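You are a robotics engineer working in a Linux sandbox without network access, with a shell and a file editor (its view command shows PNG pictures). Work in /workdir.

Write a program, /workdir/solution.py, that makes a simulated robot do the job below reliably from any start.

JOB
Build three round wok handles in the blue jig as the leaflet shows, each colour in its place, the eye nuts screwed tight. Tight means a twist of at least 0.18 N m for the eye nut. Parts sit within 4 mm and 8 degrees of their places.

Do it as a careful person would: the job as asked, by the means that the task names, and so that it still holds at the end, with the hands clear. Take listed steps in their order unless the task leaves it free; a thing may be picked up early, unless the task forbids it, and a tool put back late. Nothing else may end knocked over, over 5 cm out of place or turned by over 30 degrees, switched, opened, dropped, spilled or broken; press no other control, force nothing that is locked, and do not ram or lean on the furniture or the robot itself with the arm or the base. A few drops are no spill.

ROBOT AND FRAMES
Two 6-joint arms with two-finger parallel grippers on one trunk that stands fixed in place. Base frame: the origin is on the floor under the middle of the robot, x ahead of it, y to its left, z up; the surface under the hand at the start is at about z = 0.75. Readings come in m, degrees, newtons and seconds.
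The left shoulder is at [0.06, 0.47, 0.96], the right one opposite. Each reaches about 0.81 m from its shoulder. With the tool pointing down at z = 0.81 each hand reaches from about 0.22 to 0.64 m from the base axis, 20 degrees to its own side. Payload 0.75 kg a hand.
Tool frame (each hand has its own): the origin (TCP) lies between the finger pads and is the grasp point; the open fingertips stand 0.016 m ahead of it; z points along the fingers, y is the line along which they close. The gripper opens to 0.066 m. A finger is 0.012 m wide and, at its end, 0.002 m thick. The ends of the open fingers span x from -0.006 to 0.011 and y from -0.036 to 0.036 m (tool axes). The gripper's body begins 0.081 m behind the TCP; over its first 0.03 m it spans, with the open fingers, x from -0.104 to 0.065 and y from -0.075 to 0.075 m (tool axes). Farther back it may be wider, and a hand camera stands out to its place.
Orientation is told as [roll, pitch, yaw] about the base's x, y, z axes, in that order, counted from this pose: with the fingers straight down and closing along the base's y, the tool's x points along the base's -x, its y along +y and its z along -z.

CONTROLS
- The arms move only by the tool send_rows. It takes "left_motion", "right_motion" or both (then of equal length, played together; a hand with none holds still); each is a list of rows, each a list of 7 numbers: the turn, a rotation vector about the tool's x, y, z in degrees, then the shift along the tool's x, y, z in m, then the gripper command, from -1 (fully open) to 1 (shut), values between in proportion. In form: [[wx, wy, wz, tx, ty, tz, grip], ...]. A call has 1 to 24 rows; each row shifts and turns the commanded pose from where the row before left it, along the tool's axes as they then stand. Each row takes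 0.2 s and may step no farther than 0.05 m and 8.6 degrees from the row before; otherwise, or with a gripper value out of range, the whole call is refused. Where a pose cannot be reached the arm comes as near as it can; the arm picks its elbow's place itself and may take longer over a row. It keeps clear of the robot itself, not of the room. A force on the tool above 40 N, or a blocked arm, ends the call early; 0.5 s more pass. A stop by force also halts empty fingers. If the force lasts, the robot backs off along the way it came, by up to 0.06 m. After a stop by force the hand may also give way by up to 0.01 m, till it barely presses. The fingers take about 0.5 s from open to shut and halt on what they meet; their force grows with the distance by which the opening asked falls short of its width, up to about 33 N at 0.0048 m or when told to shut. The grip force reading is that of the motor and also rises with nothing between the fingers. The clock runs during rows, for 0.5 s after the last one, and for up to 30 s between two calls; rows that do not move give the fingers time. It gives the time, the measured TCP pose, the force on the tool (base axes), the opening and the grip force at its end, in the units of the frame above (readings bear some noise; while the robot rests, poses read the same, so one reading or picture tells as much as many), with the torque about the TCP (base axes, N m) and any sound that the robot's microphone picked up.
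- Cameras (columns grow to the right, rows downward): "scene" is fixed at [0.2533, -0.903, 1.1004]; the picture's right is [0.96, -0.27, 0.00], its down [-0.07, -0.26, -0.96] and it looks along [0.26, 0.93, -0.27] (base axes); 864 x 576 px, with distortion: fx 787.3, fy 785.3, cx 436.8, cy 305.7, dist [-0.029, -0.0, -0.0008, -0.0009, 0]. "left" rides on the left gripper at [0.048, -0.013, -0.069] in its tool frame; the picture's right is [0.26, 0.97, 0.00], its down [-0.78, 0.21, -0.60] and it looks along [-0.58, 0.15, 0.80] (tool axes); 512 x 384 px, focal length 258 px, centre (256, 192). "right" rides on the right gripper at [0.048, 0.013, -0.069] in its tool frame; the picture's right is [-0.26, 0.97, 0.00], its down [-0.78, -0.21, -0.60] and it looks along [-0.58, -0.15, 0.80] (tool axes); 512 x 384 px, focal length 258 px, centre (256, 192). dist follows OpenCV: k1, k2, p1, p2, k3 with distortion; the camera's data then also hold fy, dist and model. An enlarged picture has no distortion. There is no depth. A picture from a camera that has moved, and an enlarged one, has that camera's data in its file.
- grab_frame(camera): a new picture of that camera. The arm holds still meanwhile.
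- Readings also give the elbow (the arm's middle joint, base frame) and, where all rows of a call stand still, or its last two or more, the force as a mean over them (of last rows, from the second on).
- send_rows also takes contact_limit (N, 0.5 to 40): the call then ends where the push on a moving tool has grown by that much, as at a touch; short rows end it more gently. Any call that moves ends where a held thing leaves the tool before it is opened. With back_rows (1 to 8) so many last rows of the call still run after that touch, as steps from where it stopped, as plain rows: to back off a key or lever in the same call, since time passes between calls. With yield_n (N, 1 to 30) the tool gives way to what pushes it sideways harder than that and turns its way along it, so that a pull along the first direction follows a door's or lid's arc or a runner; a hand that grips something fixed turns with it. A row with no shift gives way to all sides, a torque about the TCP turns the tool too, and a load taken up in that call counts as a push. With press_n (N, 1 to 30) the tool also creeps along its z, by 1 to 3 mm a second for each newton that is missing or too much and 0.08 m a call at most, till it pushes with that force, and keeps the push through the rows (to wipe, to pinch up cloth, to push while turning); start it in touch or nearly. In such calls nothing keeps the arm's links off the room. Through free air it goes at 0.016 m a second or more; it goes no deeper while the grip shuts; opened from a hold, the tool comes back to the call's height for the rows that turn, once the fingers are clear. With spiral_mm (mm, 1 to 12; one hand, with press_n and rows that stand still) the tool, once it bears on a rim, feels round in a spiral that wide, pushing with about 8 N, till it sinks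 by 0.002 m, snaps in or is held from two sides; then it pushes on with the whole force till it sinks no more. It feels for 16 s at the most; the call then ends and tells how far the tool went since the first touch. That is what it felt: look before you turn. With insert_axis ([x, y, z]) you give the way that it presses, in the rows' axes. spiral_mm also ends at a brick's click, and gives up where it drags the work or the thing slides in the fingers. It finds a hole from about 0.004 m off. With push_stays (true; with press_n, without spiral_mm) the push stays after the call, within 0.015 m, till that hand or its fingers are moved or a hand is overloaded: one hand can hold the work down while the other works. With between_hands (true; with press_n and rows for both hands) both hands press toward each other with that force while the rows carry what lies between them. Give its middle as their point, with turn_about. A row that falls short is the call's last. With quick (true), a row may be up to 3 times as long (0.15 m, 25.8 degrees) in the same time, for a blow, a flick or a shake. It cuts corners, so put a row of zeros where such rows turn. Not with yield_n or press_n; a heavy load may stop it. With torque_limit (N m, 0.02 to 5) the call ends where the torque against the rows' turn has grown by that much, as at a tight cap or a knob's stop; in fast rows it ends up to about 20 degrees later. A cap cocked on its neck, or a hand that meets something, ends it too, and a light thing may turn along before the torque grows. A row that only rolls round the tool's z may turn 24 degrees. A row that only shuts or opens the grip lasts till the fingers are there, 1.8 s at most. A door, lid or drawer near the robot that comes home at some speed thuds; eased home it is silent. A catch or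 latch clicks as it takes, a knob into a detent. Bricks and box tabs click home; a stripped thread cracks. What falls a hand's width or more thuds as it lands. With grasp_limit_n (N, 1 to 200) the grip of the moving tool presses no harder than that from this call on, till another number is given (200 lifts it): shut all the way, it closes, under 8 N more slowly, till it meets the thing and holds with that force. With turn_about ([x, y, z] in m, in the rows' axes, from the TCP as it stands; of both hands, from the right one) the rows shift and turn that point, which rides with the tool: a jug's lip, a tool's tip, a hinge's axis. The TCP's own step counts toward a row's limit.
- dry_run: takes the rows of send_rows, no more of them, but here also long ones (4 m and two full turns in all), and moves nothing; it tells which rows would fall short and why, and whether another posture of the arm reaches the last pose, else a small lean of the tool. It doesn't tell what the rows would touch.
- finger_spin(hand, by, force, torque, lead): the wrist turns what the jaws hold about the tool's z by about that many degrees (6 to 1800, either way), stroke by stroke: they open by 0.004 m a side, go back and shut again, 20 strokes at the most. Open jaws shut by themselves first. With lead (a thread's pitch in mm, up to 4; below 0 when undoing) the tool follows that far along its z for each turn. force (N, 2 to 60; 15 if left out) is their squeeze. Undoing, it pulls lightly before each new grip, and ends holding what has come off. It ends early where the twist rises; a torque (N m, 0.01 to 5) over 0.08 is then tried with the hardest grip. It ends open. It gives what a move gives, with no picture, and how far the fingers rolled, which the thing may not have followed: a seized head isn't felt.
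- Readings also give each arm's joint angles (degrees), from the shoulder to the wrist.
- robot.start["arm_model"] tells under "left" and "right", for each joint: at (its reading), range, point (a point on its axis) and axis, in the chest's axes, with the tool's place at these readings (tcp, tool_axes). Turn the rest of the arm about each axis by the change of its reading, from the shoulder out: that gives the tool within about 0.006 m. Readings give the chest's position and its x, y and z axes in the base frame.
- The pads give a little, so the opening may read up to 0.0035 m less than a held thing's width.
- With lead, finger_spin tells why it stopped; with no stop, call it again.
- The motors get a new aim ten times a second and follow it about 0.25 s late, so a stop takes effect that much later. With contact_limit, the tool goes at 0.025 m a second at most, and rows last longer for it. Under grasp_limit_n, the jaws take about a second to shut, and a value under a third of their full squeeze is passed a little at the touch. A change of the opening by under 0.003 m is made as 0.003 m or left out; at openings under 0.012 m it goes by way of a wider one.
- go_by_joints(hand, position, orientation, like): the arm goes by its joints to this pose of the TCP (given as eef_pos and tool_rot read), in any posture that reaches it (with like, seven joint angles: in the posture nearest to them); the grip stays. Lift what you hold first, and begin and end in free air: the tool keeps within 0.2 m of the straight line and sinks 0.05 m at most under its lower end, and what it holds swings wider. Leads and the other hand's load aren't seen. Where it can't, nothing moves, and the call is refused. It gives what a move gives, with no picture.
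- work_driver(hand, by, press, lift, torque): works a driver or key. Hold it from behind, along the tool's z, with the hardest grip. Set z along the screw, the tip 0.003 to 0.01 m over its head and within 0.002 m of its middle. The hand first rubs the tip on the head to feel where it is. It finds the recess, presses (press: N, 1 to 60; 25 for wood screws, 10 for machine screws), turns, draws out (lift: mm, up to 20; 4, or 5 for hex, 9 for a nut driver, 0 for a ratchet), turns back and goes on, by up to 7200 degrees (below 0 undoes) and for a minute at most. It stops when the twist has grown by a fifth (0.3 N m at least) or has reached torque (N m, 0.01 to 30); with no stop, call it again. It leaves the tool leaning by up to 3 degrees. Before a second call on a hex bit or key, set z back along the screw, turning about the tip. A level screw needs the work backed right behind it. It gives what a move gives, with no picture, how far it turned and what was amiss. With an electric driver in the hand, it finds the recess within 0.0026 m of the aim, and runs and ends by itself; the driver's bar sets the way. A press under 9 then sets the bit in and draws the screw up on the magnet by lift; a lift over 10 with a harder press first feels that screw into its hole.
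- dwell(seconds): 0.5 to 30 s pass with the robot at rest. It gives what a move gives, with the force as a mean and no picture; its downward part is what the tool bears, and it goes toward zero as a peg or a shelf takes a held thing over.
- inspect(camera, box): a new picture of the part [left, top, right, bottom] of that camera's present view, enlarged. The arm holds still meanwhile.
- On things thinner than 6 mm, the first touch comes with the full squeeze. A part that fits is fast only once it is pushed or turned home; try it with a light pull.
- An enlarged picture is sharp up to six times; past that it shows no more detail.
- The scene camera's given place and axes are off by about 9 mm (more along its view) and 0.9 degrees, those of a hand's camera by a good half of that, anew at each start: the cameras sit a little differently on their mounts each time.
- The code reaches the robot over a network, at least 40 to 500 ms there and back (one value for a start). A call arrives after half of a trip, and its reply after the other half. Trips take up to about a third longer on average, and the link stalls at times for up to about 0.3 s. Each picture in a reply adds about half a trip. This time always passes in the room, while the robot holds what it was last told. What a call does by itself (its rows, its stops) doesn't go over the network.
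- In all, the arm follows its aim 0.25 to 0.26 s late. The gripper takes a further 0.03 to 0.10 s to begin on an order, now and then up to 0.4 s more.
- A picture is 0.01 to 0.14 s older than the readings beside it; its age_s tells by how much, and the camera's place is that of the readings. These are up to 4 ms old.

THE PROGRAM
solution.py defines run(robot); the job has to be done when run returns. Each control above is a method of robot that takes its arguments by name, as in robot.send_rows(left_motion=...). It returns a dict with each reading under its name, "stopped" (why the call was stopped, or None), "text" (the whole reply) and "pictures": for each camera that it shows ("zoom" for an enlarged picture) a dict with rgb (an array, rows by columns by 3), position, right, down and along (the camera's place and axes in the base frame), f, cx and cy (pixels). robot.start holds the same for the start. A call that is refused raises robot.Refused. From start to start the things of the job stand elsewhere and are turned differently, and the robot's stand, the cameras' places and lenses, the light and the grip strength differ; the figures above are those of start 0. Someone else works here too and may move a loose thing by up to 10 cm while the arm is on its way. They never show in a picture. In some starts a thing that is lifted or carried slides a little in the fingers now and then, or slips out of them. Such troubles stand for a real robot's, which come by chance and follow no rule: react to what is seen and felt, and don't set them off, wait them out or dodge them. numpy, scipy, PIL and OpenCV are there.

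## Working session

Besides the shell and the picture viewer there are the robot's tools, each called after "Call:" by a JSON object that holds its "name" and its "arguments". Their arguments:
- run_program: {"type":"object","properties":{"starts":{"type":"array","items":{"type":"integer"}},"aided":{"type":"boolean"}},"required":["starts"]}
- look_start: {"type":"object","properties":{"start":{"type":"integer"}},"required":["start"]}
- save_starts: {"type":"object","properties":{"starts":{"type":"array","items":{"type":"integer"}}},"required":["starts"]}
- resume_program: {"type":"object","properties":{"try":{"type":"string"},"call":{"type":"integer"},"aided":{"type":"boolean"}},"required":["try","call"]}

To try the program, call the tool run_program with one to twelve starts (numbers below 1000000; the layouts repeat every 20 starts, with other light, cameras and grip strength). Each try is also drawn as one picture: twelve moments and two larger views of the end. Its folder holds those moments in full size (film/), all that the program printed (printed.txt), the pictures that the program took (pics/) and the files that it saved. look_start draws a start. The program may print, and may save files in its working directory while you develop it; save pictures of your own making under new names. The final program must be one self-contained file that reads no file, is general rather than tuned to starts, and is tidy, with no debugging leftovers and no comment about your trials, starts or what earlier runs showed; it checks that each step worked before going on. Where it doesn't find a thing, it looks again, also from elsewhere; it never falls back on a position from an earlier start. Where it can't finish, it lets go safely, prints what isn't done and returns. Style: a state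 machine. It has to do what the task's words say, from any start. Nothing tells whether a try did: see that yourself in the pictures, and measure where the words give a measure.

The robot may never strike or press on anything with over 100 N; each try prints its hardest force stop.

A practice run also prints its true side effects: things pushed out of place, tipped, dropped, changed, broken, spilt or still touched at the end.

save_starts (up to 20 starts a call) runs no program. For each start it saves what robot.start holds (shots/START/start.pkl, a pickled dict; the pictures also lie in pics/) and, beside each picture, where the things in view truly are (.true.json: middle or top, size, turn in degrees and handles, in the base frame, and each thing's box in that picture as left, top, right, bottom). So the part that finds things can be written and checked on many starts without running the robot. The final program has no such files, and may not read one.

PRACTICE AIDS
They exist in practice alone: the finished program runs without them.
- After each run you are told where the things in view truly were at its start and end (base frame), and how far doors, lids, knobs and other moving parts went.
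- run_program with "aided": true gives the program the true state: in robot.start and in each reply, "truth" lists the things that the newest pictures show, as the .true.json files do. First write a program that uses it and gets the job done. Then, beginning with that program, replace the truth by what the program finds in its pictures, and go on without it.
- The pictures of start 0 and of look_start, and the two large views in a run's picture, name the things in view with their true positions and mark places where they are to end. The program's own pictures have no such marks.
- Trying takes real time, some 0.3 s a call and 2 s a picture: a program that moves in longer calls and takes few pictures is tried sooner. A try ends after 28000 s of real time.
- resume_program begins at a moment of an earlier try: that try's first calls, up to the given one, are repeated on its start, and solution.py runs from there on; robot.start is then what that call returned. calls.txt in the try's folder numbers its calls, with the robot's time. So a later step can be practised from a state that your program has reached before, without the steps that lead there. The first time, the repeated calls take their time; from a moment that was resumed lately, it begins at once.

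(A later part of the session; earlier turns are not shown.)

```bash
cd /workdir && cat src/f_room.py src/g_find.py
```

```text
# ---------------------------------------------------------------- the parts, and the room between them

# seat: height of the foot in a finished handle; tips: height of the fingertips in a grip; reach: how far the
# fingertips pass the axis; opening: of the jaws before a grip; girth: what they hold; leeway: of the aim at the
# entry; leans: of the hand (from, best, to, at need); plain: the least support that makes a sighting plain; colours: by
# place in the jig, from the yellow dot on; repose: how it lies on its side, if it can.
Kind = namedtuple("Kind", "name shape seat tips reach opening girth leeway leans plain colours repose")
# slope: of the axis; height: of the foot's middle; waist: where along the axis it is taken; girth: what the jaws
# hold there; reversible: whether its two ends are alike.
Repose = namedtuple("Repose", "slope height waist girth reversible")
# pose: of the tool, in the part's frame.
Grip = namedtuple("Grip", "pose opening girth")


def part_kind(name, shape, sizes, leans, plain, colours, repose):
    repose = repose and Repose(repose[0] * DEG, *np.array(repose[1:]) * MM, shape in (LONG, BAND))
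    return Kind(name, shape, *np.array(sizes) * MM, np.array(leans) * DEG, plain, colours, repose)


RODS = part_kind("socket rod", ROD, (0, 88, 8, 24, 6, 0.8), (14, 24, 46, 54), 0.47, ("steel",) * 3, (-3.7, 13.2, 58, 6))
GUARDS = part_kind("flame guard", GUARD, (35, 4.5, 3, 43, 31.4, 1), (10, 22, 46, 54), 0.48, ("steel",) * 3, None)
LONGS = part_kind("long grip", LONG, (47, 26, 7, 45, 31.4, 1), (10, 22, 54, 66), 0.42, ("beech", "green", "black"), (0, 15.7, 33, 31.4))
BANDS = part_kind("grip band", BAND, (109, 2.5, 3, 43, 31.4, 1), (10, 22, 46, 54), 0.46, ("red", "white", "yellow"), (0, 15.7, 9, 31.4))
ENDS = part_kind("grip end", END, (121, 4.5, 5, 45, 31.4, 1), (10, 22, 46, 54), 0.38, ("green", "black", "beech"), (-2, 16, 14, 31.4))
NUTS = part_kind("eye nut", NUT, (151, 18.5, 6.4, 30, 5, 0.8), (8, 10, 28, 28), 0.37, ("chrome",) * 3, (-14, 11.3, 25.5, 29))
LEAFLET = [RODS, GUARDS, LONGS, BANDS, ENDS, NUTS]
RACK_FLOOR, STAND_OFF = 4 * MM, 50 * MM


class Part:
    """A part as last seen; it has no pose while it is missing. Its place is the jig's pocket that it is in or over, if any."""

    def __init__(self, kind, colour):
        self.kind, self.colour, self.pose, self.place = kind, colour, None, None

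    def __str__(self):
        return "%s %s" % (self.colour, self.kind.name)

    @property
    def foot(self):
        return self.pose[:3, 3]

    @property
    def yaw(self):
        return yaw_of(self.pose)

    @property
    def middle(self):
        return middle_of(self.kind.shape, self.pose)

    def skin(self):
        return apply(self.pose, self.kind.shape.skin)


def middle_of(shape, pose):
    return apply(pose, UP * shape.middle_height)


def is_fallen(pose):
    return pose[2, 2] < 0.7


def upright(foot, yaw):
    return frame(foot, turn(UP * yaw))


def lying(kind, spot, azimuth):
    """The pose of a part that lies on its side with its middle over the spot and its top toward the azimuth."""
    axes = turn(UP * (azimuth + np.pi / 2)) @ turn((np.pi / 2 - kind.repose.slope, 0, 0))
    return frame(spot + UP * kind.repose.height - axes[:, 2] * (1, 1, 0) * kind.shape.middle_height, axes)


def pinch(point, floor, reach, azimuth, lean):
    """The tool's pose that has the fingertips that far past a point, or above it if they would get below the floor."""
    axes = hand_axes(azimuth, lean)
    height = max(point[2], floor + 4.9 * MM * abs(np.sin(lean)) + reach * np.cos(lean))
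    return frame((*point[:2], height) - axes @ (3.4 * MM, 0, 15.7 * MM - reach), axes)


def grip_pose(kind, foot, azimuth, lean):
    """The tool's pose for a grip on an upright part."""
    return pinch(foot, foot[2] + kind.tips, kind.reach, azimuth, lean)


def backed_off(pose, distance):
    return pose @ frame((0, 0, -distance))


class Hand:
    """The room that a hand and its load take up, as convex lumps in the tool's frame."""
    RAIL, HOUSING, WRIST = [(-19, 22), (-75, 75), (-100, -67)], [(-104, -20), (-24, 24), (-136, -100)], [(-34, 32), (-32, 32), (-230, -95)]

    def __init__(self, arm, width, load=None):
        camera = [(15, 66), arm.told_mount[1, 3] / MM + np.array([-19, 19]), (-100, -62)]
        body = [np.array(list(product(*spans))) * MM for spans in (self.RAIL, self.HOUSING, self.WRIST, camera)]
        loads = [] if load is None else [load]
        self.lumps, self.aloft = body + Fingers(width).both(Fingers.BULK), np.vstack(body + loads)
        self.faces = [np.unique(ConvexHull(lump).equations.round(6), axis=0) for lump in self.lumps + loads]

    def skin(self, pose):
        return apply(pose, np.vstack([(lump[:, None] + lump).reshape(-1, 3) / 2 for lump in self.lumps]))

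    def clearance(self, pose, obstacles):
        near = apply(inverse(pose), obstacles[np.linalg.norm(obstacles - pose[:3, 3], axis=1) < 0.26])
        gaps = [(near @ faces[:, :3].T + faces[:, 3]).max(1).min(initial=1) for faces in self.faces]
        return min(gaps + [apply(pose, self.aloft)[:, 2].min() - TABLE])


def descent(arm, hand, pose, obstacles, wanted, step):
    """How much of the wanted way straight down is free for the hand, and leaves its wrist bent enough to back off."""
    depth = 0
    while depth + step < wanted and hand.clearance(moved(pose, -UP * (depth + step)), obstacles) > 9 * MM:
        depth += step
    while depth > 0 and not arm.can_take(backed_off(moved(pose, -UP * depth), STAND_OFF), 7 * DEG):
        depth = max(0, depth - 15 * MM)
    return depth


def strain(arm, hand, poses, obstacles):
    """How awkward these poses are for an arm; infinite if it cannot take them or they touch something."""
    stretch, twist = max(arm.stretch(pose) for pose in poses), wrapped(jaw_heading(poses[0]) - arm.bearing(poses[0][:3, 3]))
    if stretch > arm.FULL_STRETCH or abs(twist) > 125 * DEG:
        return np.inf
    gap = min(hand.clearance(pose, obstacles) for pose in poses)
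    if gap < 3 * MM or not all(arm.can_take(pose) for pose in (poses[0], poses[-1])):
        return np.inf
    excesses = (14 * MM - gap) / (4 * MM), (stretch - 0.55) / 0.012, (stretch - 0.582) / 0.003, abs(twist) / (50 * DEG)
    return sum(max(0, excess) ** 2 for excess in excesses)


def raised(arm, pose, height, back=0.0):
    """The pose at that height or above, drawn back toward the shoulder as far as asked and as the reach needs."""
    inward = -heading(arm.bearing(pose[:3, 3]))
    pose = moved(pose, UP * max(0, height - pose[2, 3]) + inward * back)
    return moved(pose, inward * 1.2 * max(0, arm.stretch(pose) - 0.57))


def passing(way):
    for a, b in zip(way, way[1:]):
        for share in np.linspace(0, 1, steps_needed(a, b, 12 * MM, 5 * DEG) + 1):
            yield between(a, b, share)


def route(arm, hand, goal, obstacles, margin=22 * MM):
    """Poses that lead the hand to the goal with the most room, up to the margin, and by the shortest such way."""
    start = arm.pose
    ways = [[start, raised(arm, start, height, back), raised(arm, goal, height, ahead), goal]
            for height in np.arange(0.8, 1.11, 0.05) for back in (0, 0.1) for ahead in (0, 0.1)]
    ways.sort(key=lambda way: sum(np.linalg.norm(a[:3, 3] - b[:3, 3]) for a, b in zip(way, way[1:])))
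    ends = [(pose[:3, 3], hand.clearance(pose, obstacles) - 2 * MM) for pose in (start, goal)]

    def lack(pose):
        wanted = min([margin] + [gap + 0.2 * np.linalg.norm(pose[:3, 3] - point) for point, gap in ends])
        return wanted - hand.clearance(pose, obstacles)

    best = (np.inf, None)
    for way in ways if arm.stretch(goal) < arm.FULL_STRETCH + 4 * MM else ():
        worst, poses = 0, []
        for pose in passing(way):
            worst, poses = max(worst, lack(pose)), poses + [pose]
            if worst >= best[0]:
                break
        if worst < best[0] and all(arm.can_take(pose, 8 * DEG) for pose in way[1:-1]) and arm.can_pass(poses):
            best = worst, way
        if best[0] == 0:
            break
    if best[0] > margin:
        raise Trouble("there is no free way for the %s hand" % arm.side)
    return [b for a, b in zip(best[1], best[1][1:]) if b is goal or abs(difference(a, b)).max() > 2 * MM]


# ---------------------------------------------------------------- finding the parts

TILE, GRID = 40 * MM, 2.5 * MM
# How much lighter, redder and bluer than the table the top of a part looks.
TINTS = {"steel": (0.25, -0.14, 0.28), "chrome": (0, 0, 0), "white": (0.55, -0.14, 0.28), "black": (-0.65, -0.1, 0.28),
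         "red": (-0.42, 1.2, 0.33), "yellow": (-0.06, 0, -1.2), "green": (-0.36, -0.85, -0.03), "beech": (0.18, 0.05, -0.17)}


def best_views(views, point, count):
    """The nearest views that have the point well in sight; none if it is only seen from afar."""
    def distance(view):
        return np.linalg.norm(view.camera[:3, 3] - point)

    around = point + np.vstack([corners(15 * MM, 15 * MM, UP * 15 * MM), np.zeros(3)])
    showing = sorted((view for view in views if view.shows(view.pixels(around)).all()), key=distance)
    return showing[:count] if showing and distance(showing[0]) < 0.52 else []


def votes(views, shape, pose, shifts):
    """How well the views agree that the shape has this pose, for each of these shifts of it."""
    scores = []
    for view in views:
        to_camera = inverse(view.camera)
        points, _, normals = contour(Sight(view, shape, to_camera @ pose), 5)
        pixels = view.project(apply(to_camera, apply(pose, points) + shifts[:, None]))
        u, v = np.clip(pixels.round().astype(int), 0, np.subtract(view.free.shape[::-1], 1)).T
        if len(points) > 7:
            scores.append(view.edge_maps()[direction_bins(normals)[:, None], v, u].mean(0) / 255)
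    return np.sum(scores, axis=0) / (len(scores) + 0.5) if scores else np.zeros(len(shifts))


def standing_stances(kind):
    """The poses in which a part may stand at the origin."""
    return [upright(UP * RACK_FLOOR * (kind is RODS), yaw) for yaw in (np.arange(0, np.pi, np.pi / 6) if kind is NUTS else [0])]


def lying_stances(kind):
    """The poses in which a part may lie at the origin."""
    azimuths = np.arange(0, np.pi if kind.repose.reversible else 2 * np.pi, 5 * MM / max(kind.shape.height / 2, 0.02))
    return [lying(kind, np.zeros(3), azimuth) for azimuth in azimuths]


def likely_poses(views, shape, stances, tiles):
    """The poses that the pictures' edges suggest for a shape that rests in one of these stances, the best first."""
    steps = np.arange(-TILE / 2, TILE / 2, GRID) + GRID / 2
    shifts, found = np.array(list(product(steps, steps, [0]))), []
    for tile in tiles:
        near = best_views(views, tile, 4)
        scores = np.array([votes(near, shape, moved(stance, tile), shifts) for stance in stances])
        stance, shift = np.unravel_index(scores.argmax(), scores.shape)
        if scores.max() > 0.4:
            found.append((scores.max(), moved(stances[stance], tile + shifts[shift])))
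    poses = [pose for _, pose in sorted(found, key=lambda entry: -entry[0])]
    return [pose for k, pose in enumerate(poses) if all(level_distance(pose[:3, 3], p[:3, 3]) > 0.02 for p in poses[:k])][:20]


def shifted_on_table(shape, pose, step):
    """The pose with the shape's middle shifted by a step's first three values, and turned about the upright by the last."""
    middle = middle_of(shape, pose)
    return upright(middle + step[:3], step[3]) @ moved(pose, -middle)


def resting(view, shape, guess, reach, by_size=False):
    """The step from the guess to where one picture shows a resting shape, and the support for that.

    Its distance is told by the table's height or, in a close picture, by its size."""
    tilt, spin = (5 * DEG, 1e-5) if is_fallen(guess) else (0.3 * DEG, 10 * DEG if shape is NUT else 1e-5)
    expected, eye = middle_of(shape, guess), view.camera[:3, 3]
    found = [sighting(view, shape, moved(guess, unit(expected - eye) * depth * MM), reach, tilt, spin, (10 if by_size else 2) * MM)
             for depth in ((0, -8, 8, -16, 16) if by_size else (0,))]
    pose, support = max(found, key=lambda entry: entry[1])
    middle, leeway = middle_of(shape, pose), 6 * MM * by_size
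    height = np.clip(middle[2], expected[2] - leeway, expected[2] + leeway)
    return np.r_[eye + (middle - eye) * (height - eye[2]) / (middle - eye)[2] - expected, difference(guess, pose)[5]], support


def spun_sighting(view, shape, guess, reach, spins):
    """The best sighting of a shape that may be turned about its axis by about one of these angles; the first is the likeliest."""
    found = [sighting(view, shape, guess @ upright((0, 0, 0), spin * DEG), reach, 2 * DEG, 4 * DEG if shape.period else 1e-5)
             for spin in spins]
    return max(found, key=lambda entry: entry[1] + 0.03 * (entry is found[0]))


def colour_mismatch(view, part, pose):
    """Near 0 if the picture shows the part's colour at this pose, and 1 or more if it shows another."""
    shape, middle = part.kind.shape, middle_of(part.kind.shape, pose)
    if is_fallen(pose):
        own = view.colour_at(circle(5 * MM, middle + UP * shape.radius, 2 * MM)[0])
    else:
        own = view.colour_at(apply(pose, circle(8.5 * MM, UP * shape.height, 2 * MM)[0]))
    around = view.colour_at(np.vstack([circle(radius, (*middle[:2], TABLE), 5 * MM)[0] for radius in (0.03, 0.045, 0.06)]))
    red, green, blue = np.log(own / around)
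    tint = np.array(TINTS[part.colour])
    mismatch = np.linalg.norm(tint - ((red + green + blue) / 3, red - green, blue - green)) / (0.2 + 0.3 * np.linalg.norm(tint))
    return 0 if shape is ROD or shape is NUT and is_fallen(pose) or np.isnan(mismatch) else mismatch


def examine(views, shape, guess):
    """The pose and support that these views together give to a shape that rests near the guess."""
    steps, supports = zip(*[resting(view, shape, guess, 3 * MM) for view in views])
    step = np.average(steps, axis=0, weights=np.square(supports) + 1e-9)
    return shifted_on_table(shape, guess, step), np.sum(supports) / (len(views) + 0.3)


def find_parts(views, parts, tiles, fallen_too):
    """Gives a pose to each of the parts that has none yet and that the views show on these tiles of the table."""
    options = []
    for kind in LEAFLET:
        missing, guesses = [part for part in parts if part.kind is kind and part.pose is None], []
        if missing:
            guesses += likely_poses(views, kind.shape, standing_stances(kind), tiles)
        if missing and fallen_too and kind.repose:
            guesses += likely_poses(views, kind.shape, lying_stances(kind), tiles)
        for guess in guesses:
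            if near := best_views(views, guess[:3, 3], 5):
                pose, support = examine(near, kind.shape, guess)
                options += [(support - 0.1 * np.median([colour_mismatch(view, part, pose) for view in near]) ** 2, part, pose)
                            for part in missing]
    for merit, part, pose in sorted(options, key=lambda option: -option[0]):
        taken = [other.middle for other in parts if other.pose is not None]
        free = all(level_distance(middle, middle_of(part.kind.shape, pose)) > 0.025 for middle in taken)
        if merit > part.kind.plain and part.pose is None and free:
            part.pose = pose
            say('  found', part, part.middle * 1e3, 'FALLEN' * int(is_fallen(pose)), '%.0f %.2f' % (part.yaw / DEG, merit))


def in_fingers(view, shape, guess):
    """The pose in the tool's frame of a held shape, which may have slid or swung from the guess, and its support."""
    mount, pads = view.arm.mount, np.array([3, 0, 8]) * MM
    doubt = [3 * MM, 0.5 * MM, 3 * MM, 1 * DEG, 2.5 * DEG, 1 * DEG, 2 * DEG if shape is NUT else 1e-5]

    def sight(pose):
        return Sight(view, shape, inverse(mount) @ pose)

    def shifted(pose):
        return moved(pose, mount[:3, :3] @ best_shift(sight(pose), 5 * MM) * (1, 0, 1))

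    def promise(pose):
        _, pixels, normals = contour(sight(pose))
        u, v = pixels.round().astype(int).T
        return np.sum(view.edge_maps()[direction_bins(normals), v, u] / 255 - 0.25)

    def fitted(start):
        """The fitted pose, its support, and its evidence: that grows with the length of outline that is borne out."""
        def pose(values):
            return nudge(values) @ start @ frame(axes=turn(UP * values[6]))

        fit = fit_edges(lambda values: [sight(pose(values))], doubt, reaches=(5, 4, 3, 2, 1.5, 1.2, 1))
        support = np.nan_to_num(fit.support[0])
        return pose(fit.values), support, (support - 0.15) * len(contour(sight(pose(fit.values)))[0])

    pose, support, evidence = fitted(shifted(guess))
    if support < 0.65:
        slides = np.arange(0, shape.height - apply(inverse(guess), pads)[2] + 6 * MM, 6 * MM)
        slid = [shifted(frame(pads, turn((0, swing * DEG, 0))) @ moved(guess @ frame(-UP * slide), -pads))
                for slide in slides for swing in (0, 10, -10, 20, -20, 32, -32)]
        deeper = [shifted(moved(guess, mount[:3, 2] * (depth, 0, depth))) for depth in (-5 * MM, 5 * MM)]
        other = max(map(fitted, sorted(slid, key=promise)[-4:] + deeper), key=lambda entry: entry[2])
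        if other[1] > support + 0.15 and other[2] > 1.25 * evidence:
            return other[:2]
    return pose, support
```

```bash
cd /workdir && cat src/h_bench.py
```

```text
# ---------------------------------------------------------------- the bench

# One carry of a part: with which arm and grip, to which pose, and to which of the jig's places (None: the table).
Move = namedtuple("Move", "cost arm part grip target place")
Post = namedtuple("Post", "cost arm pose")
NO_MOVE, RELAY_COST = Move(np.inf, *[None] * 5), 8


def cheapest(moves):
    return min(moves, key=lambda move: move.cost, default=NO_MOVE)


class Bench:
    """What is known of the jig, the parts and the hands, and the ways to move and look among them."""
    HOVER, LIFT, HEADROOM = 13 * MM, 40 * MM, 0.95

    def __init__(self, robot):
        self.robot = robot
        self.arms = [Arm(robot, side) for side in ("left", "right")]
        self.parts = [Part(kind, colour) for kind in LEAFLET for colour in kind.colours]
        self.jig, self.fixtures, self.views, self.rounds = None, np.zeros((0, 3)), [], 0
        self.move, self.in_hand = NO_MOVE, None

    # ---- where things are

    def other(self, arm):
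        return self.arms[arm is self.arms[0]]

    def nearest(self, point):
        return min(self.arms, key=lambda arm: level_distance(arm.shoulder, point))

    def seat(self, kind, place):
        return moved(self.jig @ frame(JIG.mouth(place)), UP * (JIG.floor - JIG.height + kind.seat))

    def entry(self, kind, place):
        """Where the foot of a part meets the pocket or the rod's tip."""
        return apply(self.jig, JIG.mouth(place)) if kind is RODS else apply(self.seat(RODS, place), UP * ROD.height)

    def seated(self, kind, place):
        return next((part for part in self.parts if part.kind is kind and part.place == place), None)

    def missing(self):
        return [part for part in self.parts if part.pose is None]

    def obstacles(self, but=None):
        return np.vstack([self.fixtures] + [part.skin() for part in self.parts if part is not but and part.pose is not None])

    def hand(self, arm):
        loaded = self.in_hand is not None and arm is self.move.arm
        return Hand(arm, arm.width, apply(self.in_hand, self.move.part.kind.shape.skin[::3]) if loaded else None)

    def surroundings(self, arm):
        other = self.other(arm)
        return np.vstack([self.obstacles(None if self.in_hand is None else self.move.part), self.hand(other).skin(other.pose)])

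    def tiles(self, middle, reach):
        """The middles of the table's tiles that are within reach of a point and of an arm, and not under the jig."""
        tiles = np.array(list(product(np.arange(0.22, 0.8, TILE), np.arange(-0.6, 0.5, TILE), [TABLE])))
        under_jig = (abs(apply(inverse(self.jig), tiles)[:, :2]) < (JIG.half_x - TILE / 3, JIG.half_y - TILE / 3)).all(1)
        reachable = np.min([level_distance(tiles, arm.shoulder) for arm in self.arms], axis=0) < 0.79
        return tiles[reachable & ~under_jig & (level_distance(tiles, middle) < reach)]

    # ---- getting about

    def check_hold(self):
        if self.in_hand is not None:
            _, arm, part, grip, _, _ = self.move
            part.pose = arm.pose @ self.in_hand
            if not grip.girth - min(5 * MM, 0.7 * grip.girth) < arm.width < grip.girth + 3 * MM:
                self.in_hand = None
                raise Trouble("the %s is not in the fingers" % part)

    def travel(self, arm, goal):
        """Takes a hand to the goal around everything else. The joints' friction can feign a push, so a stop is tried again."""
        for pace in (0.04, 0.02, 0.01):
            if alike(arm.pose, goal, 15 * MM, 5 * DEG):
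                return
            arm.go(*route(arm, self.hand(arm), goal, self.surroundings(arm)), pace=pace)
            self.check_hold()
        if not alike(arm.pose, goal, 25 * MM, 10 * DEG):
            raise Trouble("the %s arm is stopped on its way" % arm.side)

    def park(self, arm):
        side = np.sign(arm.shoulder[1])
        self.travel(arm, frame((0.33, side * 0.33, 1.03), hand_axes(-side * 25 * DEG, 0)))

    def posts(self, arm, point, slant, more_obstacles=()):
        """Free poses from which a hand's camera has a close view of the point, the best one for each direction."""
        hand, obstacles, posts = Hand(arm, arm.OPENING), np.vstack([self.surroundings(arm), *more_obstacles]), []
        screens = self.obstacles()
        screens = screens[(level_distance(screens, point) > 0.03) & (screens[:, 2] > point[2] + 3 * MM)] - point
        for swing in np.arange(-60, 61, 15) * DEG:
            ways = product(np.array([0, 7, 14]) * DEG, (0.24, 0.28, 0.32, 0.38))
            for cost, extra, distance in sorted((extra + 4 * distance, extra, distance) for extra, distance in ways):
                pose = arm.viewing(point, hand_axes(arm.bearing(point) + swing, slant + extra), distance, -6 * DEG)
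                if hand.clearance(pose, obstacles) > 25 * MM and arm.can_take(pose, stretch=arm.EASY_STRETCH):
                    ray = unit((pose @ arm.mount)[:3, 3] - point)
                    screened = (np.linalg.norm(np.cross(screens, ray), axis=1) < 14 * MM) & (screens @ ray > 0)
                    posts.append(Post(cost + 0.6 * abs(swing) + 3 * screened.any(), arm, pose))
                    break
        return sorted(posts, key=lambda post: post.cost)

    def crossed_posts(self, pairs, point, choice):
        """One of the best of these pairs of posts, by how handy they are and how squarely their views of the point cross."""
        def cost(pair):
            first, second = (unit((point - (post.pose @ post.arm.mount)[:3, 3]) * (1, 1, 0)) for post in pair)
            return pair[0].cost + pair[1].cost + 3 * (first @ second) ** 2

        best = sorted(pairs, key=cost)[:3]
        return list(best[choice % len(best)])

    def watch(self, post, point):
        """An enlarged picture of the point from a post."""
        holder = self.other(post.arm)
        post.arm.set_jaws(post.arm.OPENING)
        self.travel(post.arm, post.pose)
        view = post.arm.look(point, np.clip(np.linalg.norm((post.pose @ post.arm.mount)[:3, 3] - point) / 0.075, 3, 5))
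        view.leave_out_fingers(holder.pose, holder.width)
        return view

    def glance(self, arm, point, swing, lean, distance):
        """Adds a picture of the point from high above, taken from the free pose that is nearest to the one asked for."""
        hand, obstacles = Hand(arm, arm.OPENING), self.surroundings(arm)
        changes = product(np.arange(0, 0.19, 0.03), np.arange(0, 41, 5) * DEG)
        for farther, extra in sorted(changes, key=lambda change: 4 * change[0] + change[1]):
            pose = arm.viewing(point, hand_axes(arm.bearing(point) + swing, lean + extra), distance + farther, 16 * DEG)
            if (pose[2, 3] > self.HEADROOM and hand.clearance(pose, obstacles) > 25 * MM
                    and arm.can_take(pose, 20 * DEG, arm.EASY_STRETCH)):
                arm.set_jaws(arm.OPENING)
                self.travel(arm, pose)
                self.views.append(arm.look())
                return

    def look_around(self):
        """Adds pictures of the whole bench, from other angles in each round."""
        spots = (0.34, 0.38), (0.5, 0.38), (0.66, 0.36), (0.66, 0.2), (0.5, 0.2), (0.34, 0.26), (0.34, 0.12), (0.38, 0), (0.62, 0.03)
        for arm in self.arms:
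            self.park(self.other(arm))
            for k, (x, y) in enumerate(spots):
                swing = (-1) ** (k + self.rounds) * (15 + 7 * self.rounds % 20) * DEG
                self.glance(arm, np.array([x, np.sign(arm.shoulder[1]) * y - 0.06, TABLE]), swing, -10 * DEG, 0.33)
        self.rounds += 1

    # ---- choosing a move

    def best_move(self, arm, part, target, place, more_obstacles=(), across=False):
        """The least awkward way for that arm to bring the part to the target. A nut is held by its ring's faces, or across it."""
        kind, best = part.kind, NO_MOVE
        if max(level_distance(arm.shoulder, pose[:3, 3]) for pose in (part.pose, target)) > 0.79:
            return best
        opening, girth = (kind.repose.girth + 14 * MM, kind.repose.girth) if across else (kind.opening, kind.girth)
        hand, obstacles = Hand(arm, opening), np.vstack([self.obstacles(part), *more_obstacles])
        foot = target[:3, 3] if place is None or kind is RODS else self.entry(kind, place) - UP * 12 * MM
        swings = np.arange(-105, 106, 15) * DEG
        azimuths = part.yaw + np.array([0, np.pi]) + across * np.pi / 2 if kind is NUTS else arm.bearing(part.foot) + swings
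        keyed = place is not None if kind is RODS else place is None and kind is NUTS

        def cost(point, azimuth, lean, rise, drop=0.0):
            grip = grip_pose(kind, point, azimuth, lean)
            total = strain(arm, hand, [grip, backed_off(grip, STAND_OFF / 2), moved(grip, UP * rise)], obstacles)
            return total + ((drop - descent(arm, hand, grip, obstacles, drop, 15 * MM)) / 0.06) ** 2 if total < best.cost else total

        for lean in np.arange(kind.leans[0], kind.leans[3] + 1e-6, 4 * DEG):
            least = ((lean - kind.leans[1]) / (12 * DEG)) ** 2 + 10 * (lean > kind.leans[2] + DEG) + 6 * across
            if least > best.cost:
                continue
            if keyed:
                turns = yaw_of(target) - part.yaw + np.arange(0, 2 * np.pi, kind.shape.period)
                endings = [min((cost(foot, azimuth + by, lean, 35 * MM), azimuth + by) for by in turns) for azimuth in azimuths]
            else:
                lasts = arm.bearing(foot) + (swings[8:10] if kind is NUTS else swings[3:-3] if place is not None else swings[1:-1])
                endings = [min((cost(foot, last, lean, 25 * MM, foot[2] - target[2, 3]), last) for last in lasts)] * len(azimuths)
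            for azimuth, (ending, last) in zip(azimuths, endings):
                total = least + ending
                total += cost(part.foot, azimuth, lean, self.LIFT) if total < best.cost else 0
                if total < best.cost:
                    grip = Grip(inverse(part.pose) @ grip_pose(kind, part.foot, azimuth, lean), opening, girth)
                    best = Move(total, arm, part, grip, upright(target[:3, 3], part.yaw + last - azimuth), place)
        return best

    def free_spots(self, part, arms, distance=0.42):
        """Points on the table with room around them, about that far from the shoulders of these arms, the best first."""
        obstacles = self.obstacles(part)
        spots = [np.array([x, y, TABLE]) for x in np.arange(0.31, 0.44, 0.02) for y in np.arange(-0.42, 0.33, 0.02)]
        spots.sort(key=lambda spot: 0.3 * max(abs(level_distance(spot, arm.shoulder) - distance) for arm in arms)
                   - min(level_distance(obstacles, spot).min(), 0.075))
        return spots[:6]

    def stations(self, part, arms):
        """Poses in which a part can wait on the table for any of these arms."""
        return [upright(spot, np.mean([arm.bearing(spot) % np.pi for arm in arms])) for spot in self.free_spots(part, arms)]

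    def early_move(self):
        """A move that fetches a part from where the growing handles would bar the way to it, if there is such a part."""
        for part in self.parts:
            if part.kind is not RODS and part.foot[0] > self.jig[0, 3]:
                steps = [kind for kind in LEAFLET if kind.seat <= part.kind.seat]
                handles = [apply(self.seat(kind, place), kind.shape.skin) for kind in steps for place in range(3)]
                move = self.best_move(self.nearest(part.foot), part, self.stations(part, [self.nearest(part.foot)])[0], None)
                if move.cost > RELAY_COST:
                    move = cheapest([move] + [self.best_move(arm, part, self.stations(part, self.arms)[0], None) for arm in self.arms])
                if move.cost < np.inf and move.cost + 3 < self.best_move(move.arm, part, move.target, None, handles).cost:
                    return move
        return NO_MOVE

    def followed_by(self, first, choose_second):
        """The move, with the cost added of the one that must follow it."""
        part, pose = first.part, first.part.pose
        part.pose = first.target
        second = choose_second()
        part.pose = pose
        return first._replace(cost=first.cost + RELAY_COST + second.cost)

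    def next_move(self, part, place, spare_pockets):
        """The first move on the part's easiest way to its place: straight there, or to where the other arm takes over."""
        goal = self.seat(part.kind, place)
        best = cheapest(self.best_move(arm, part, goal, place) for arm in self.arms)
        if part.kind is RODS:
            stations = [(self.seat(RODS, pocket), pocket) for pocket in spare_pockets]
        else:
            stations = [(station, None) for station in self.stations(part, self.arms)]
        for station in stations if best.cost > RELAY_COST else ():
            first = self.best_move(self.nearest(part.foot), part, *station)
            if first.cost > 2 * RELAY_COST:
                first = cheapest(self.best_move(arm, part, *station, across=across) for arm in self.arms for across in {False, part.kind is NUTS})
            if first.cost + RELAY_COST < best.cost:
                best = cheapest([best, self.followed_by(first, lambda: self.best_move(self.nearest(goal[:3, 3]), part, goal, place))])
        return best

    # ---- choosing a move for a part that has fallen over or slid

    def standing_room(self, arm, part):
        """Poses in which the arm might stand the part on the table."""
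        spots = [spot for distance in (0.42, 0.52, 0.62) for spot in self.free_spots(part, [arm], distance)[::3]]
        return [upright(spot, yaw) for spot in spots for yaw in np.arange(0, 2 * np.pi, 15 * DEG)]

    def lying_room(self, arm, part):
        """Poses in which the arm might lay the part on the table."""
        return [lying(part.kind, spot, arm.bearing(spot) + swing * DEG)
                for spot in self.free_spots(part, [arm], 0.38)[::5] for swing in (-60, -30, 0, 30, 60)]

    def put_down(self, arm, part, grip, targets):
        """The best of the moves that put the part, held with that grip, down in one of these poses."""
        hand, obstacles, moves = Hand(arm, grip.opening), self.obstacles(part), []
        for target in targets:
            tool = target @ grip.pose
            cost = strain(arm, hand, [tool, moved(tool, UP * 25 * MM), backed_off(tool, STAND_OFF)], obstacles)
            if cost < np.inf and level_distance(apply(target, part.kind.shape.skin[::7])[:, None], obstacles).min() > 15 * MM:
                moves.append(Move(cost, arm, part, grip, target, None))
        return cheapest(moves)

    def shift_fallen(self, part, ways, room):
        """The best move of a lying part into room(arm, part). A way to take it is a lean along its axis, and half a turn or none."""
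        repose, obstacles, moves = part.kind.repose, self.obstacles(part), []
        waist, azimuth = apply(part.pose, UP * repose.waist), np.arctan2(part.pose[1, 2], part.pose[0, 2])
        for arm in self.arms:
            hand, options = Hand(arm, repose.girth + 20 * MM), []
            for lean, half_turn in ways:
                tool = pinch(waist, TABLE + 0.5 * MM, 6 * MM, azimuth + half_turn * np.pi, lean * DEG)
                cost = strain(arm, hand, [tool, moved(tool, UP * self.LIFT), backed_off(tool, STAND_OFF)], obstacles)
                options.append((cost + abs(lean) / 60, tool))
            for cost, tool in sorted(options, key=lambda option: option[0])[:2]:
                if cost < np.inf:
                    move = self.put_down(arm, part, Grip(inverse(part.pose) @ tool, repose.girth + 20 * MM, repose.girth), room(arm, part))
                    moves.append(move._replace(cost=move.cost + cost))
        return cheapest(moves)

    def righting_move(self, part):
        """The move that stands a lying part up, or that first lays it where this is easier."""
        def stand_up():
            return self.shift_fallen(part, [(-43, 0), (-46, 0), (-49, 0)], self.standing_room)

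        best = stand_up()
        if part.kind.repose.reversible:
            pose, part.pose = part.pose, part.pose @ frame(UP * part.kind.shape.height, turn((np.pi, 0, 0)))
            other = stand_up()
            best, part.pose = (other, part.pose) if other.cost < best.cost else (best, pose)
        if best.cost > 2 * RELAY_COST:
            first = self.shift_fallen(part, list(product((-30, -15, 0, 15, 30), (0, 1))), self.lying_room)
            if first.cost < np.inf:
                best = cheapest([best, self.followed_by(first, stand_up)])
        return best
```

```bash
cd /workdir && sed -n 1,260p src/i_job.py
```

```text
# ---------------------------------------------------------------- the job

class Builder(Bench):
    """A state machine: each state is a method that does one step, checks it and returns the next state."""
    TIGHT, SLOT, ROUND_RING = 0.42, 5 * MM, 50 * MM
    MOST_TROUBLES, MOST_SEARCHES, MOST_STROKES = 16, 4, 28

    def __init__(self, robot):
        super().__init__(robot)
        self.order, self.tight, self.eyes = [0, 1, 2], set(), []
        self.troubles, self.searches, self.misses, self.looks, self.strokes = 0, 0, 0, 0, 0
        self.bias, self.begun, self.snug, self.twisted = np.zeros(3), False, False, False

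    def step(self, state):
        try:
            return state()
        except (Trouble, self.robot.Refused) as trouble:
            print("Trouble:", trouble)
            say('TROUBLE', state.__name__, trouble)
            self.troubles += 1
            if state == self.clear_hands:
                return self.report
            return self.recover if self.troubles < self.MOST_TROUBLES + 2 * (self.in_hand is not None) else self.clear_hands

    def work(self):
        state = self.study_fingers
        while state is not None:
            state = self.step(state)

    # ---- getting to know the bench

    def study_fingers(self):
        for arm in self.arms:
            self.park(arm)
        for arm in self.arms:
            side = np.sign(arm.shoulder[1])
            for x, y in ((0.45, 0.27), (0.38, 0.2), (0.5, 0.35)):
                self.travel(arm, frame((x, side * y, 1.02), hand_axes(-side * 30 * DEG, -10 * DEG)))
                views = []
                for width in (0.024, arm.OPENING):
                    arm.set_jaws(width)
                    views += [arm.look(), arm.look(apply(arm.pose, (3 * MM, 0, 8 * MM)), 2)]
                if find_mount(arm, views):
                    break
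            else:
                raise Trouble("the %s camera does not make out the fingers" % arm.side)
        return self.survey

    def survey(self):
        self.views = []
        self.look_around()
        jig = find_jig(self.views)
        if jig is None:
            raise Trouble("the jig is not in sight")
        for arm in self.arms[::-1]:
            self.park(self.other(arm))
            for swing, lean in ((0, 0), (50, 15), (80, 0), (50, -20), (0, -22), (-50, -20), (-80, 0), (-50, 15), (0, 25)):
                self.glance(arm, apply(jig, UP * JIG.height), swing * DEG, lean * DEG, 0.25)
        self.jig = calibrate(self.arms, self.views, jig)
        if self.jig is None:
            raise Trouble("the jig cannot be measured")
        self.fixtures = apply(self.jig, JIG.skin())
        return self.take_stock

    def take_stock(self):
        find_parts(self.views, self.parts, self.tiles(self.jig[:3, 3], np.inf), fallen_too=self.begun)
        if self.missing():
            print("Not in sight:", ", ".join(map(str, self.missing())))
            return self.search_everywhere
        if not self.begun:
            rods = np.array([part.foot for part in self.parts if part.kind is RODS])
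            self.fixtures = np.vstack([self.fixtures] + [circle(0.025, foot + UP * 0.016, 8 * MM)[0] for foot in rods])
            self.order.sort(key=lambda place: -level_distance(self.entry(RODS, place), rods.mean(0)))
        self.begun, self.searches = True, 0
        return self.plan

    def plan(self):
        self.move, self.strokes, self.snug, self.twisted = NO_MOVE, 0, False, False
        kind = next((kind for kind in LEAFLET if not all(self.seated(kind, place) for place in self.order)), None)
        if kind is None or self.troubles >= self.MOST_TROUBLES:
            return self.clear_hands
        if self.missing():
            return self.search_everywhere
        for part in self.parts:
            if is_fallen(part.pose):
                return self.begin(self.righting_move(part), part)
        if all(part.place is None for part in self.parts) and (move := self.early_move()).cost < np.inf:
            return self.begin(move, move.part)
        places = [place for place in self.order if not self.seated(kind, place)]
        for place in places:
            later = self.order[self.order.index(place) + 1:] if kind is RODS else []
            spare = [pocket for pocket in later if pocket in places]
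            parts = [part for part in self.parts if part.kind is kind and part.colour == kind.colours[place] and part.place in [None] + later]
            move = cheapest(self.next_move(part, place, spare) for part in parts)
            if move.cost < np.inf:
                break
        return self.begin(move, parts[0])

    def begin(self, move, part):
        if move.cost == np.inf:
            self.lose_track(part, "is out of both hands' reach")
        self.move = move
        return self.approach

    def lose_track(self, part, reason):
        self.move = NO_MOVE._replace(part=part)
        raise Trouble("the %s %s" % (part, reason))

    # ---- taking a part

    def approach(self):
        _, arm, part, grip, _, _ = self.move
        self.park(self.other(arm))
        self.travel(arm, backed_off(part.pose @ grip.pose, STAND_OFF))
        arm.set_jaws(grip.opening)
        view = arm.look() if part.kind is RODS else arm.look(part.middle, 2)
        if part.place is not None:
            view.leave_out(apply(self.seat(RODS, part.place), corners(9 * MM, 9 * MM, 0)))
        step, support = resting(view, part.kind.shape, part.pose, 16 * MM, by_size=part.kind.shape not in (ROD, NUT))
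        note(view, [(part.kind.shape, shifted_on_table(part.kind.shape, part.pose, step))])
        say('  standing', step * (1e3, 1e3, 1e3, 1 / DEG), '%.2f' % support, tr(self.robot, part.kind.name, part.foot))
        if support < 0.8 * part.kind.plain:
            raise Trouble("the %s is not where it was" % part)
        part.pose = shifted_on_table(part.kind.shape, part.pose, step)
        as_planned = np.hypot(*step[:2]) < 14 * MM and arm.stretch(part.pose @ grip.pose) < arm.FULL_STRETCH + 3 * MM
        return self.grasp if as_planned else self.plan

    def grasp(self):
        """Shuts the jaws on the part, a little higher each time they meet something wider than its girth, and lifts it."""
        _, arm, part, grip, _, _ = self.move
        tool = part.pose @ grip.pose
        arm.go(backed_off(tool, 16 * MM), pace=0.02)
        arm.settle(backed_off(tool, 10 * MM), 1.5 * MM, 4 * MM)
        for rise in (0, 2 * MM, 4 * MM):
            arm.set_jaws(grip.opening)
            arm.settle(moved(tool, UP * rise), 1.5 * MM, 1.2 * MM)
            arm.shut()
            say('  grip off', difference(tool, arm.pose)[:3] * 1e3, arm.width)
            if arm.width < grip.girth + 3 * MM:
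                break
        self.in_hand, part.place = inverse(arm.pose) @ part.pose, None
        self.in_hand[1, 3] = 0
        self.check_hold()
        arm.go(moved(arm.pose, UP * self.LIFT), pace=0.02)
        self.look_in_hand()
        return self.carry

    def look_in_hand(self):
        """Makes sure of the held part and of how it sits in the fingers, and returns the picture."""
        self.check_hold()
        _, arm, part, grip, _, _ = self.move
        view = arm.look(apply(part.pose, UP * 4 * MM), 2)
        pose, support = in_fingers(view, part.kind.shape, self.in_hand)
        note(view, [(part.kind.shape, view.camera @ inverse(arm.mount) @ pose)])
        say('  in hand', difference(self.in_hand, pose)[:3] * 1e3, difference(self.in_hand, pose)[3:] / DEG, '%.2f' % support, arm.width, tr(self.robot, part.kind.name, part.foot))
        if support > 0.3:
            self.in_hand = pose
            self.check_hold()
        planned, now = inverse(grip.pose), self.in_hand
        if np.linalg.norm((now - planned)[:3, 3]) > 8 * MM + part.kind.shape.height / 4 or now[:3, 2] @ planned[:3, 2] < np.cos(12 * DEG):
            raise Trouble("the %s has slid in the fingers" % part)
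        return view

    def holding(self, pose):
        """The tool's pose that gives the held part this pose."""
        return pose @ inverse(self.in_hand)

    def carry(self):
        _, arm, part, _, target, place = self.move
        foot = target[:3, 3] if place is None else self.entry(part.kind, place)
        self.travel(arm, self.holding(frame(foot + UP * (self.HOVER + 10 * MM), target[:3, :3])))
        arm.settle(frame(foot + UP * self.HOVER, target[:3, :3]), 3 * MM, 4 * MM, self.in_hand)
        self.misses = 0
        return self.set_down if place is None else self.post_watcher

    def set_down(self):
        _, arm, part, grip, target, _ = self.move
        self.look_in_hand()
        arm.settle(self.holding(moved(target, UP * 8 * MM)), 3 * MM, 4 * MM)
        arm.sink(self.holding(target)[2, 3] - 2 * MM, 4 * MM)
        self.check_hold()
        part.pose = moved(target, (part.foot - target[:3, 3]) * (1, 1, 0))
        self.let_go(grip.opening)
        return self.plan

    def let_go(self, opening):
        arm = self.move.arm
        arm.set_jaws(opening)
        self.in_hand = None
        arm.go(backed_off(arm.pose, STAND_OFF), pace=0.02)

    # ---- fitting a part

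    def post_watcher(self):
        _, arm, part, _, target, place = self.move
        if self.misses > 7:
            raise Trouble("the %s does not go on" % part)
        entry, hand = self.entry(part.kind, place), Hand(arm, arm.OPENING)
        lowered = moved(arm.pose, UP * (target[2, 3] - part.foot[2]))
        sweep = [hand.skin(pose) for pose in (between(arm.pose, lowered, 0.5), lowered, backed_off(lowered, STAND_OFF))]
        posts = self.posts(self.other(arm), entry, (15 if part.kind is RODS else 28) * DEG, sweep)
        if len(posts) < 1 + (part.kind is RODS):
            raise Trouble("there is no place to watch the %s from" % part)
        if part.kind is RODS or self.misses // 2 % 2 and len(posts) > 1:
            pairs = combinations(posts, 2)
        else:
            pairs = product([Post(0, arm, arm.pose)], posts)
        self.eyes = self.crossed_posts(pairs, entry, self.misses // (2 if part.kind is RODS else 4))
        self.looks = 0
        return self.align

    def measure(self):
        """The held part's pose, as two crossed views show it against its entry. None if that is unclear."""
        _, arm, part, _, _, place = self.move
        shape, entry = part.kind.shape, self.entry(part.kind, place)
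        if part.kind is RODS:
            mark, spins = (MOUTH, frame(entry, self.jig[:3, :3])), (0, 7, -7, 16, -16, 27, -27, 39, -39)
        else:
            mark, spins = (CROWN if part.kind is NUTS else TIP, frame(entry)), (0,)
        own_view = self.look_in_hand()
        guess, sideways, readings, supports = arm.pose @ self.in_hand, [], [], []
        self.eyes.reverse()
        for post in self.eyes:
            view = own_view if post.arm is arm else self.watch(post, entry + UP * 12 * MM)
            held, held_support = spun_sighting(view, shape, guess, 2 * MM if post.arm is arm else 7 * MM, spins)
            view.leave_out(apply(held, shape.skin))
            found, mark_support = sighting(view, *mark, 6 * MM, 1 * DEG, 1 * DEG)
            note(view, [(shape, held), (mark[0], found)])
            sideways.append(unit(np.cross(UP, entry - view.camera[:3, 3]))[:2])
            readings.append([sideways[-1] @ (held - found)[:2, 3], sideways[-1] @ (held - found)[:2, 2],
                             wrapped(yaw_of(held) - yaw_of(guess) - yaw_of(found) + yaw_of(mark[1]), np.pi / 2)])
            supports += [held_support, mark_support]
        (shift, tilt, _), spins = np.linalg.solve(sideways, readings).T, np.array(readings)[:, 2]
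        spin = (spins[0] + wrapped(spins[1] - spins[0], np.pi / 2) / 2) * (part.kind is RODS)
        say('  measure', shift * 1e3, 'bias', (shift + entry[:2] - guess[:2, 3]) * 1e3, 'tilt', tilt / DEG, (tilt - guess[:2, 2]) / DEG, 'spin', np.array(readings)[:, 2] / DEG, 'sup', np.array(supports), 'det %.2f' % np.linalg.det(sideways))
        if min(supports) < 0.25:
            return None
        self.in_hand = self.in_hand @ upright((0, 0, 0), spin)
        return frame((*entry[:2] + shift, guess[2, 3]), turn((-tilt[1], tilt[0], 0)) @ turn(UP * (yaw_of(guess) + spin)))

    def align(self):
        """Measures the held part and brings it to where a dip of the shoulder lands it on its entry."""
        _, arm, part, _, _, place = self.move
        seen = self.measure()
        self.looks += 1
        if seen is None or self.looks > 5:
            self.misses += 2
            return self.post_watcher
        entry, load = self.entry(part.kind, place), inverse(arm.pose) @ seen
        self.bias = (arm.pose @ self.in_hand - seen)[:3, 3]
        yaw = yaw_of(seen) - wrapped(yaw_of(seen) - yaw_of(self.jig), np.pi / 2) * (part.kind is RODS)
        if not arm.can_take(upright(entry + UP * self.HOVER, yaw) @ inverse(load), 6 * DEG):
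            raise Trouble("the hand cannot line the %s up" % part)
        for attempt in range(12):
            now = arm.pose @ load
            gap = now[2, 3] - entry[2]
            landing = (arm.chain(arm.dipped(gap) + arm.offsets) @ load)[:3, 3]
            askew = np.linalg.norm(difference(now, upright(entry, yaw))[3:])
            say('    miss', (landing - entry)[:2] * 1e3, 'gap %.1f askew %.1f' % (gap * 1e3, askew / DEG))
            if level_distance(landing, entry) < part.kind.leeway * (1 + attempt / 20) and askew < 2.2 * DEG and 2 * MM < gap < 22 * MM:
```

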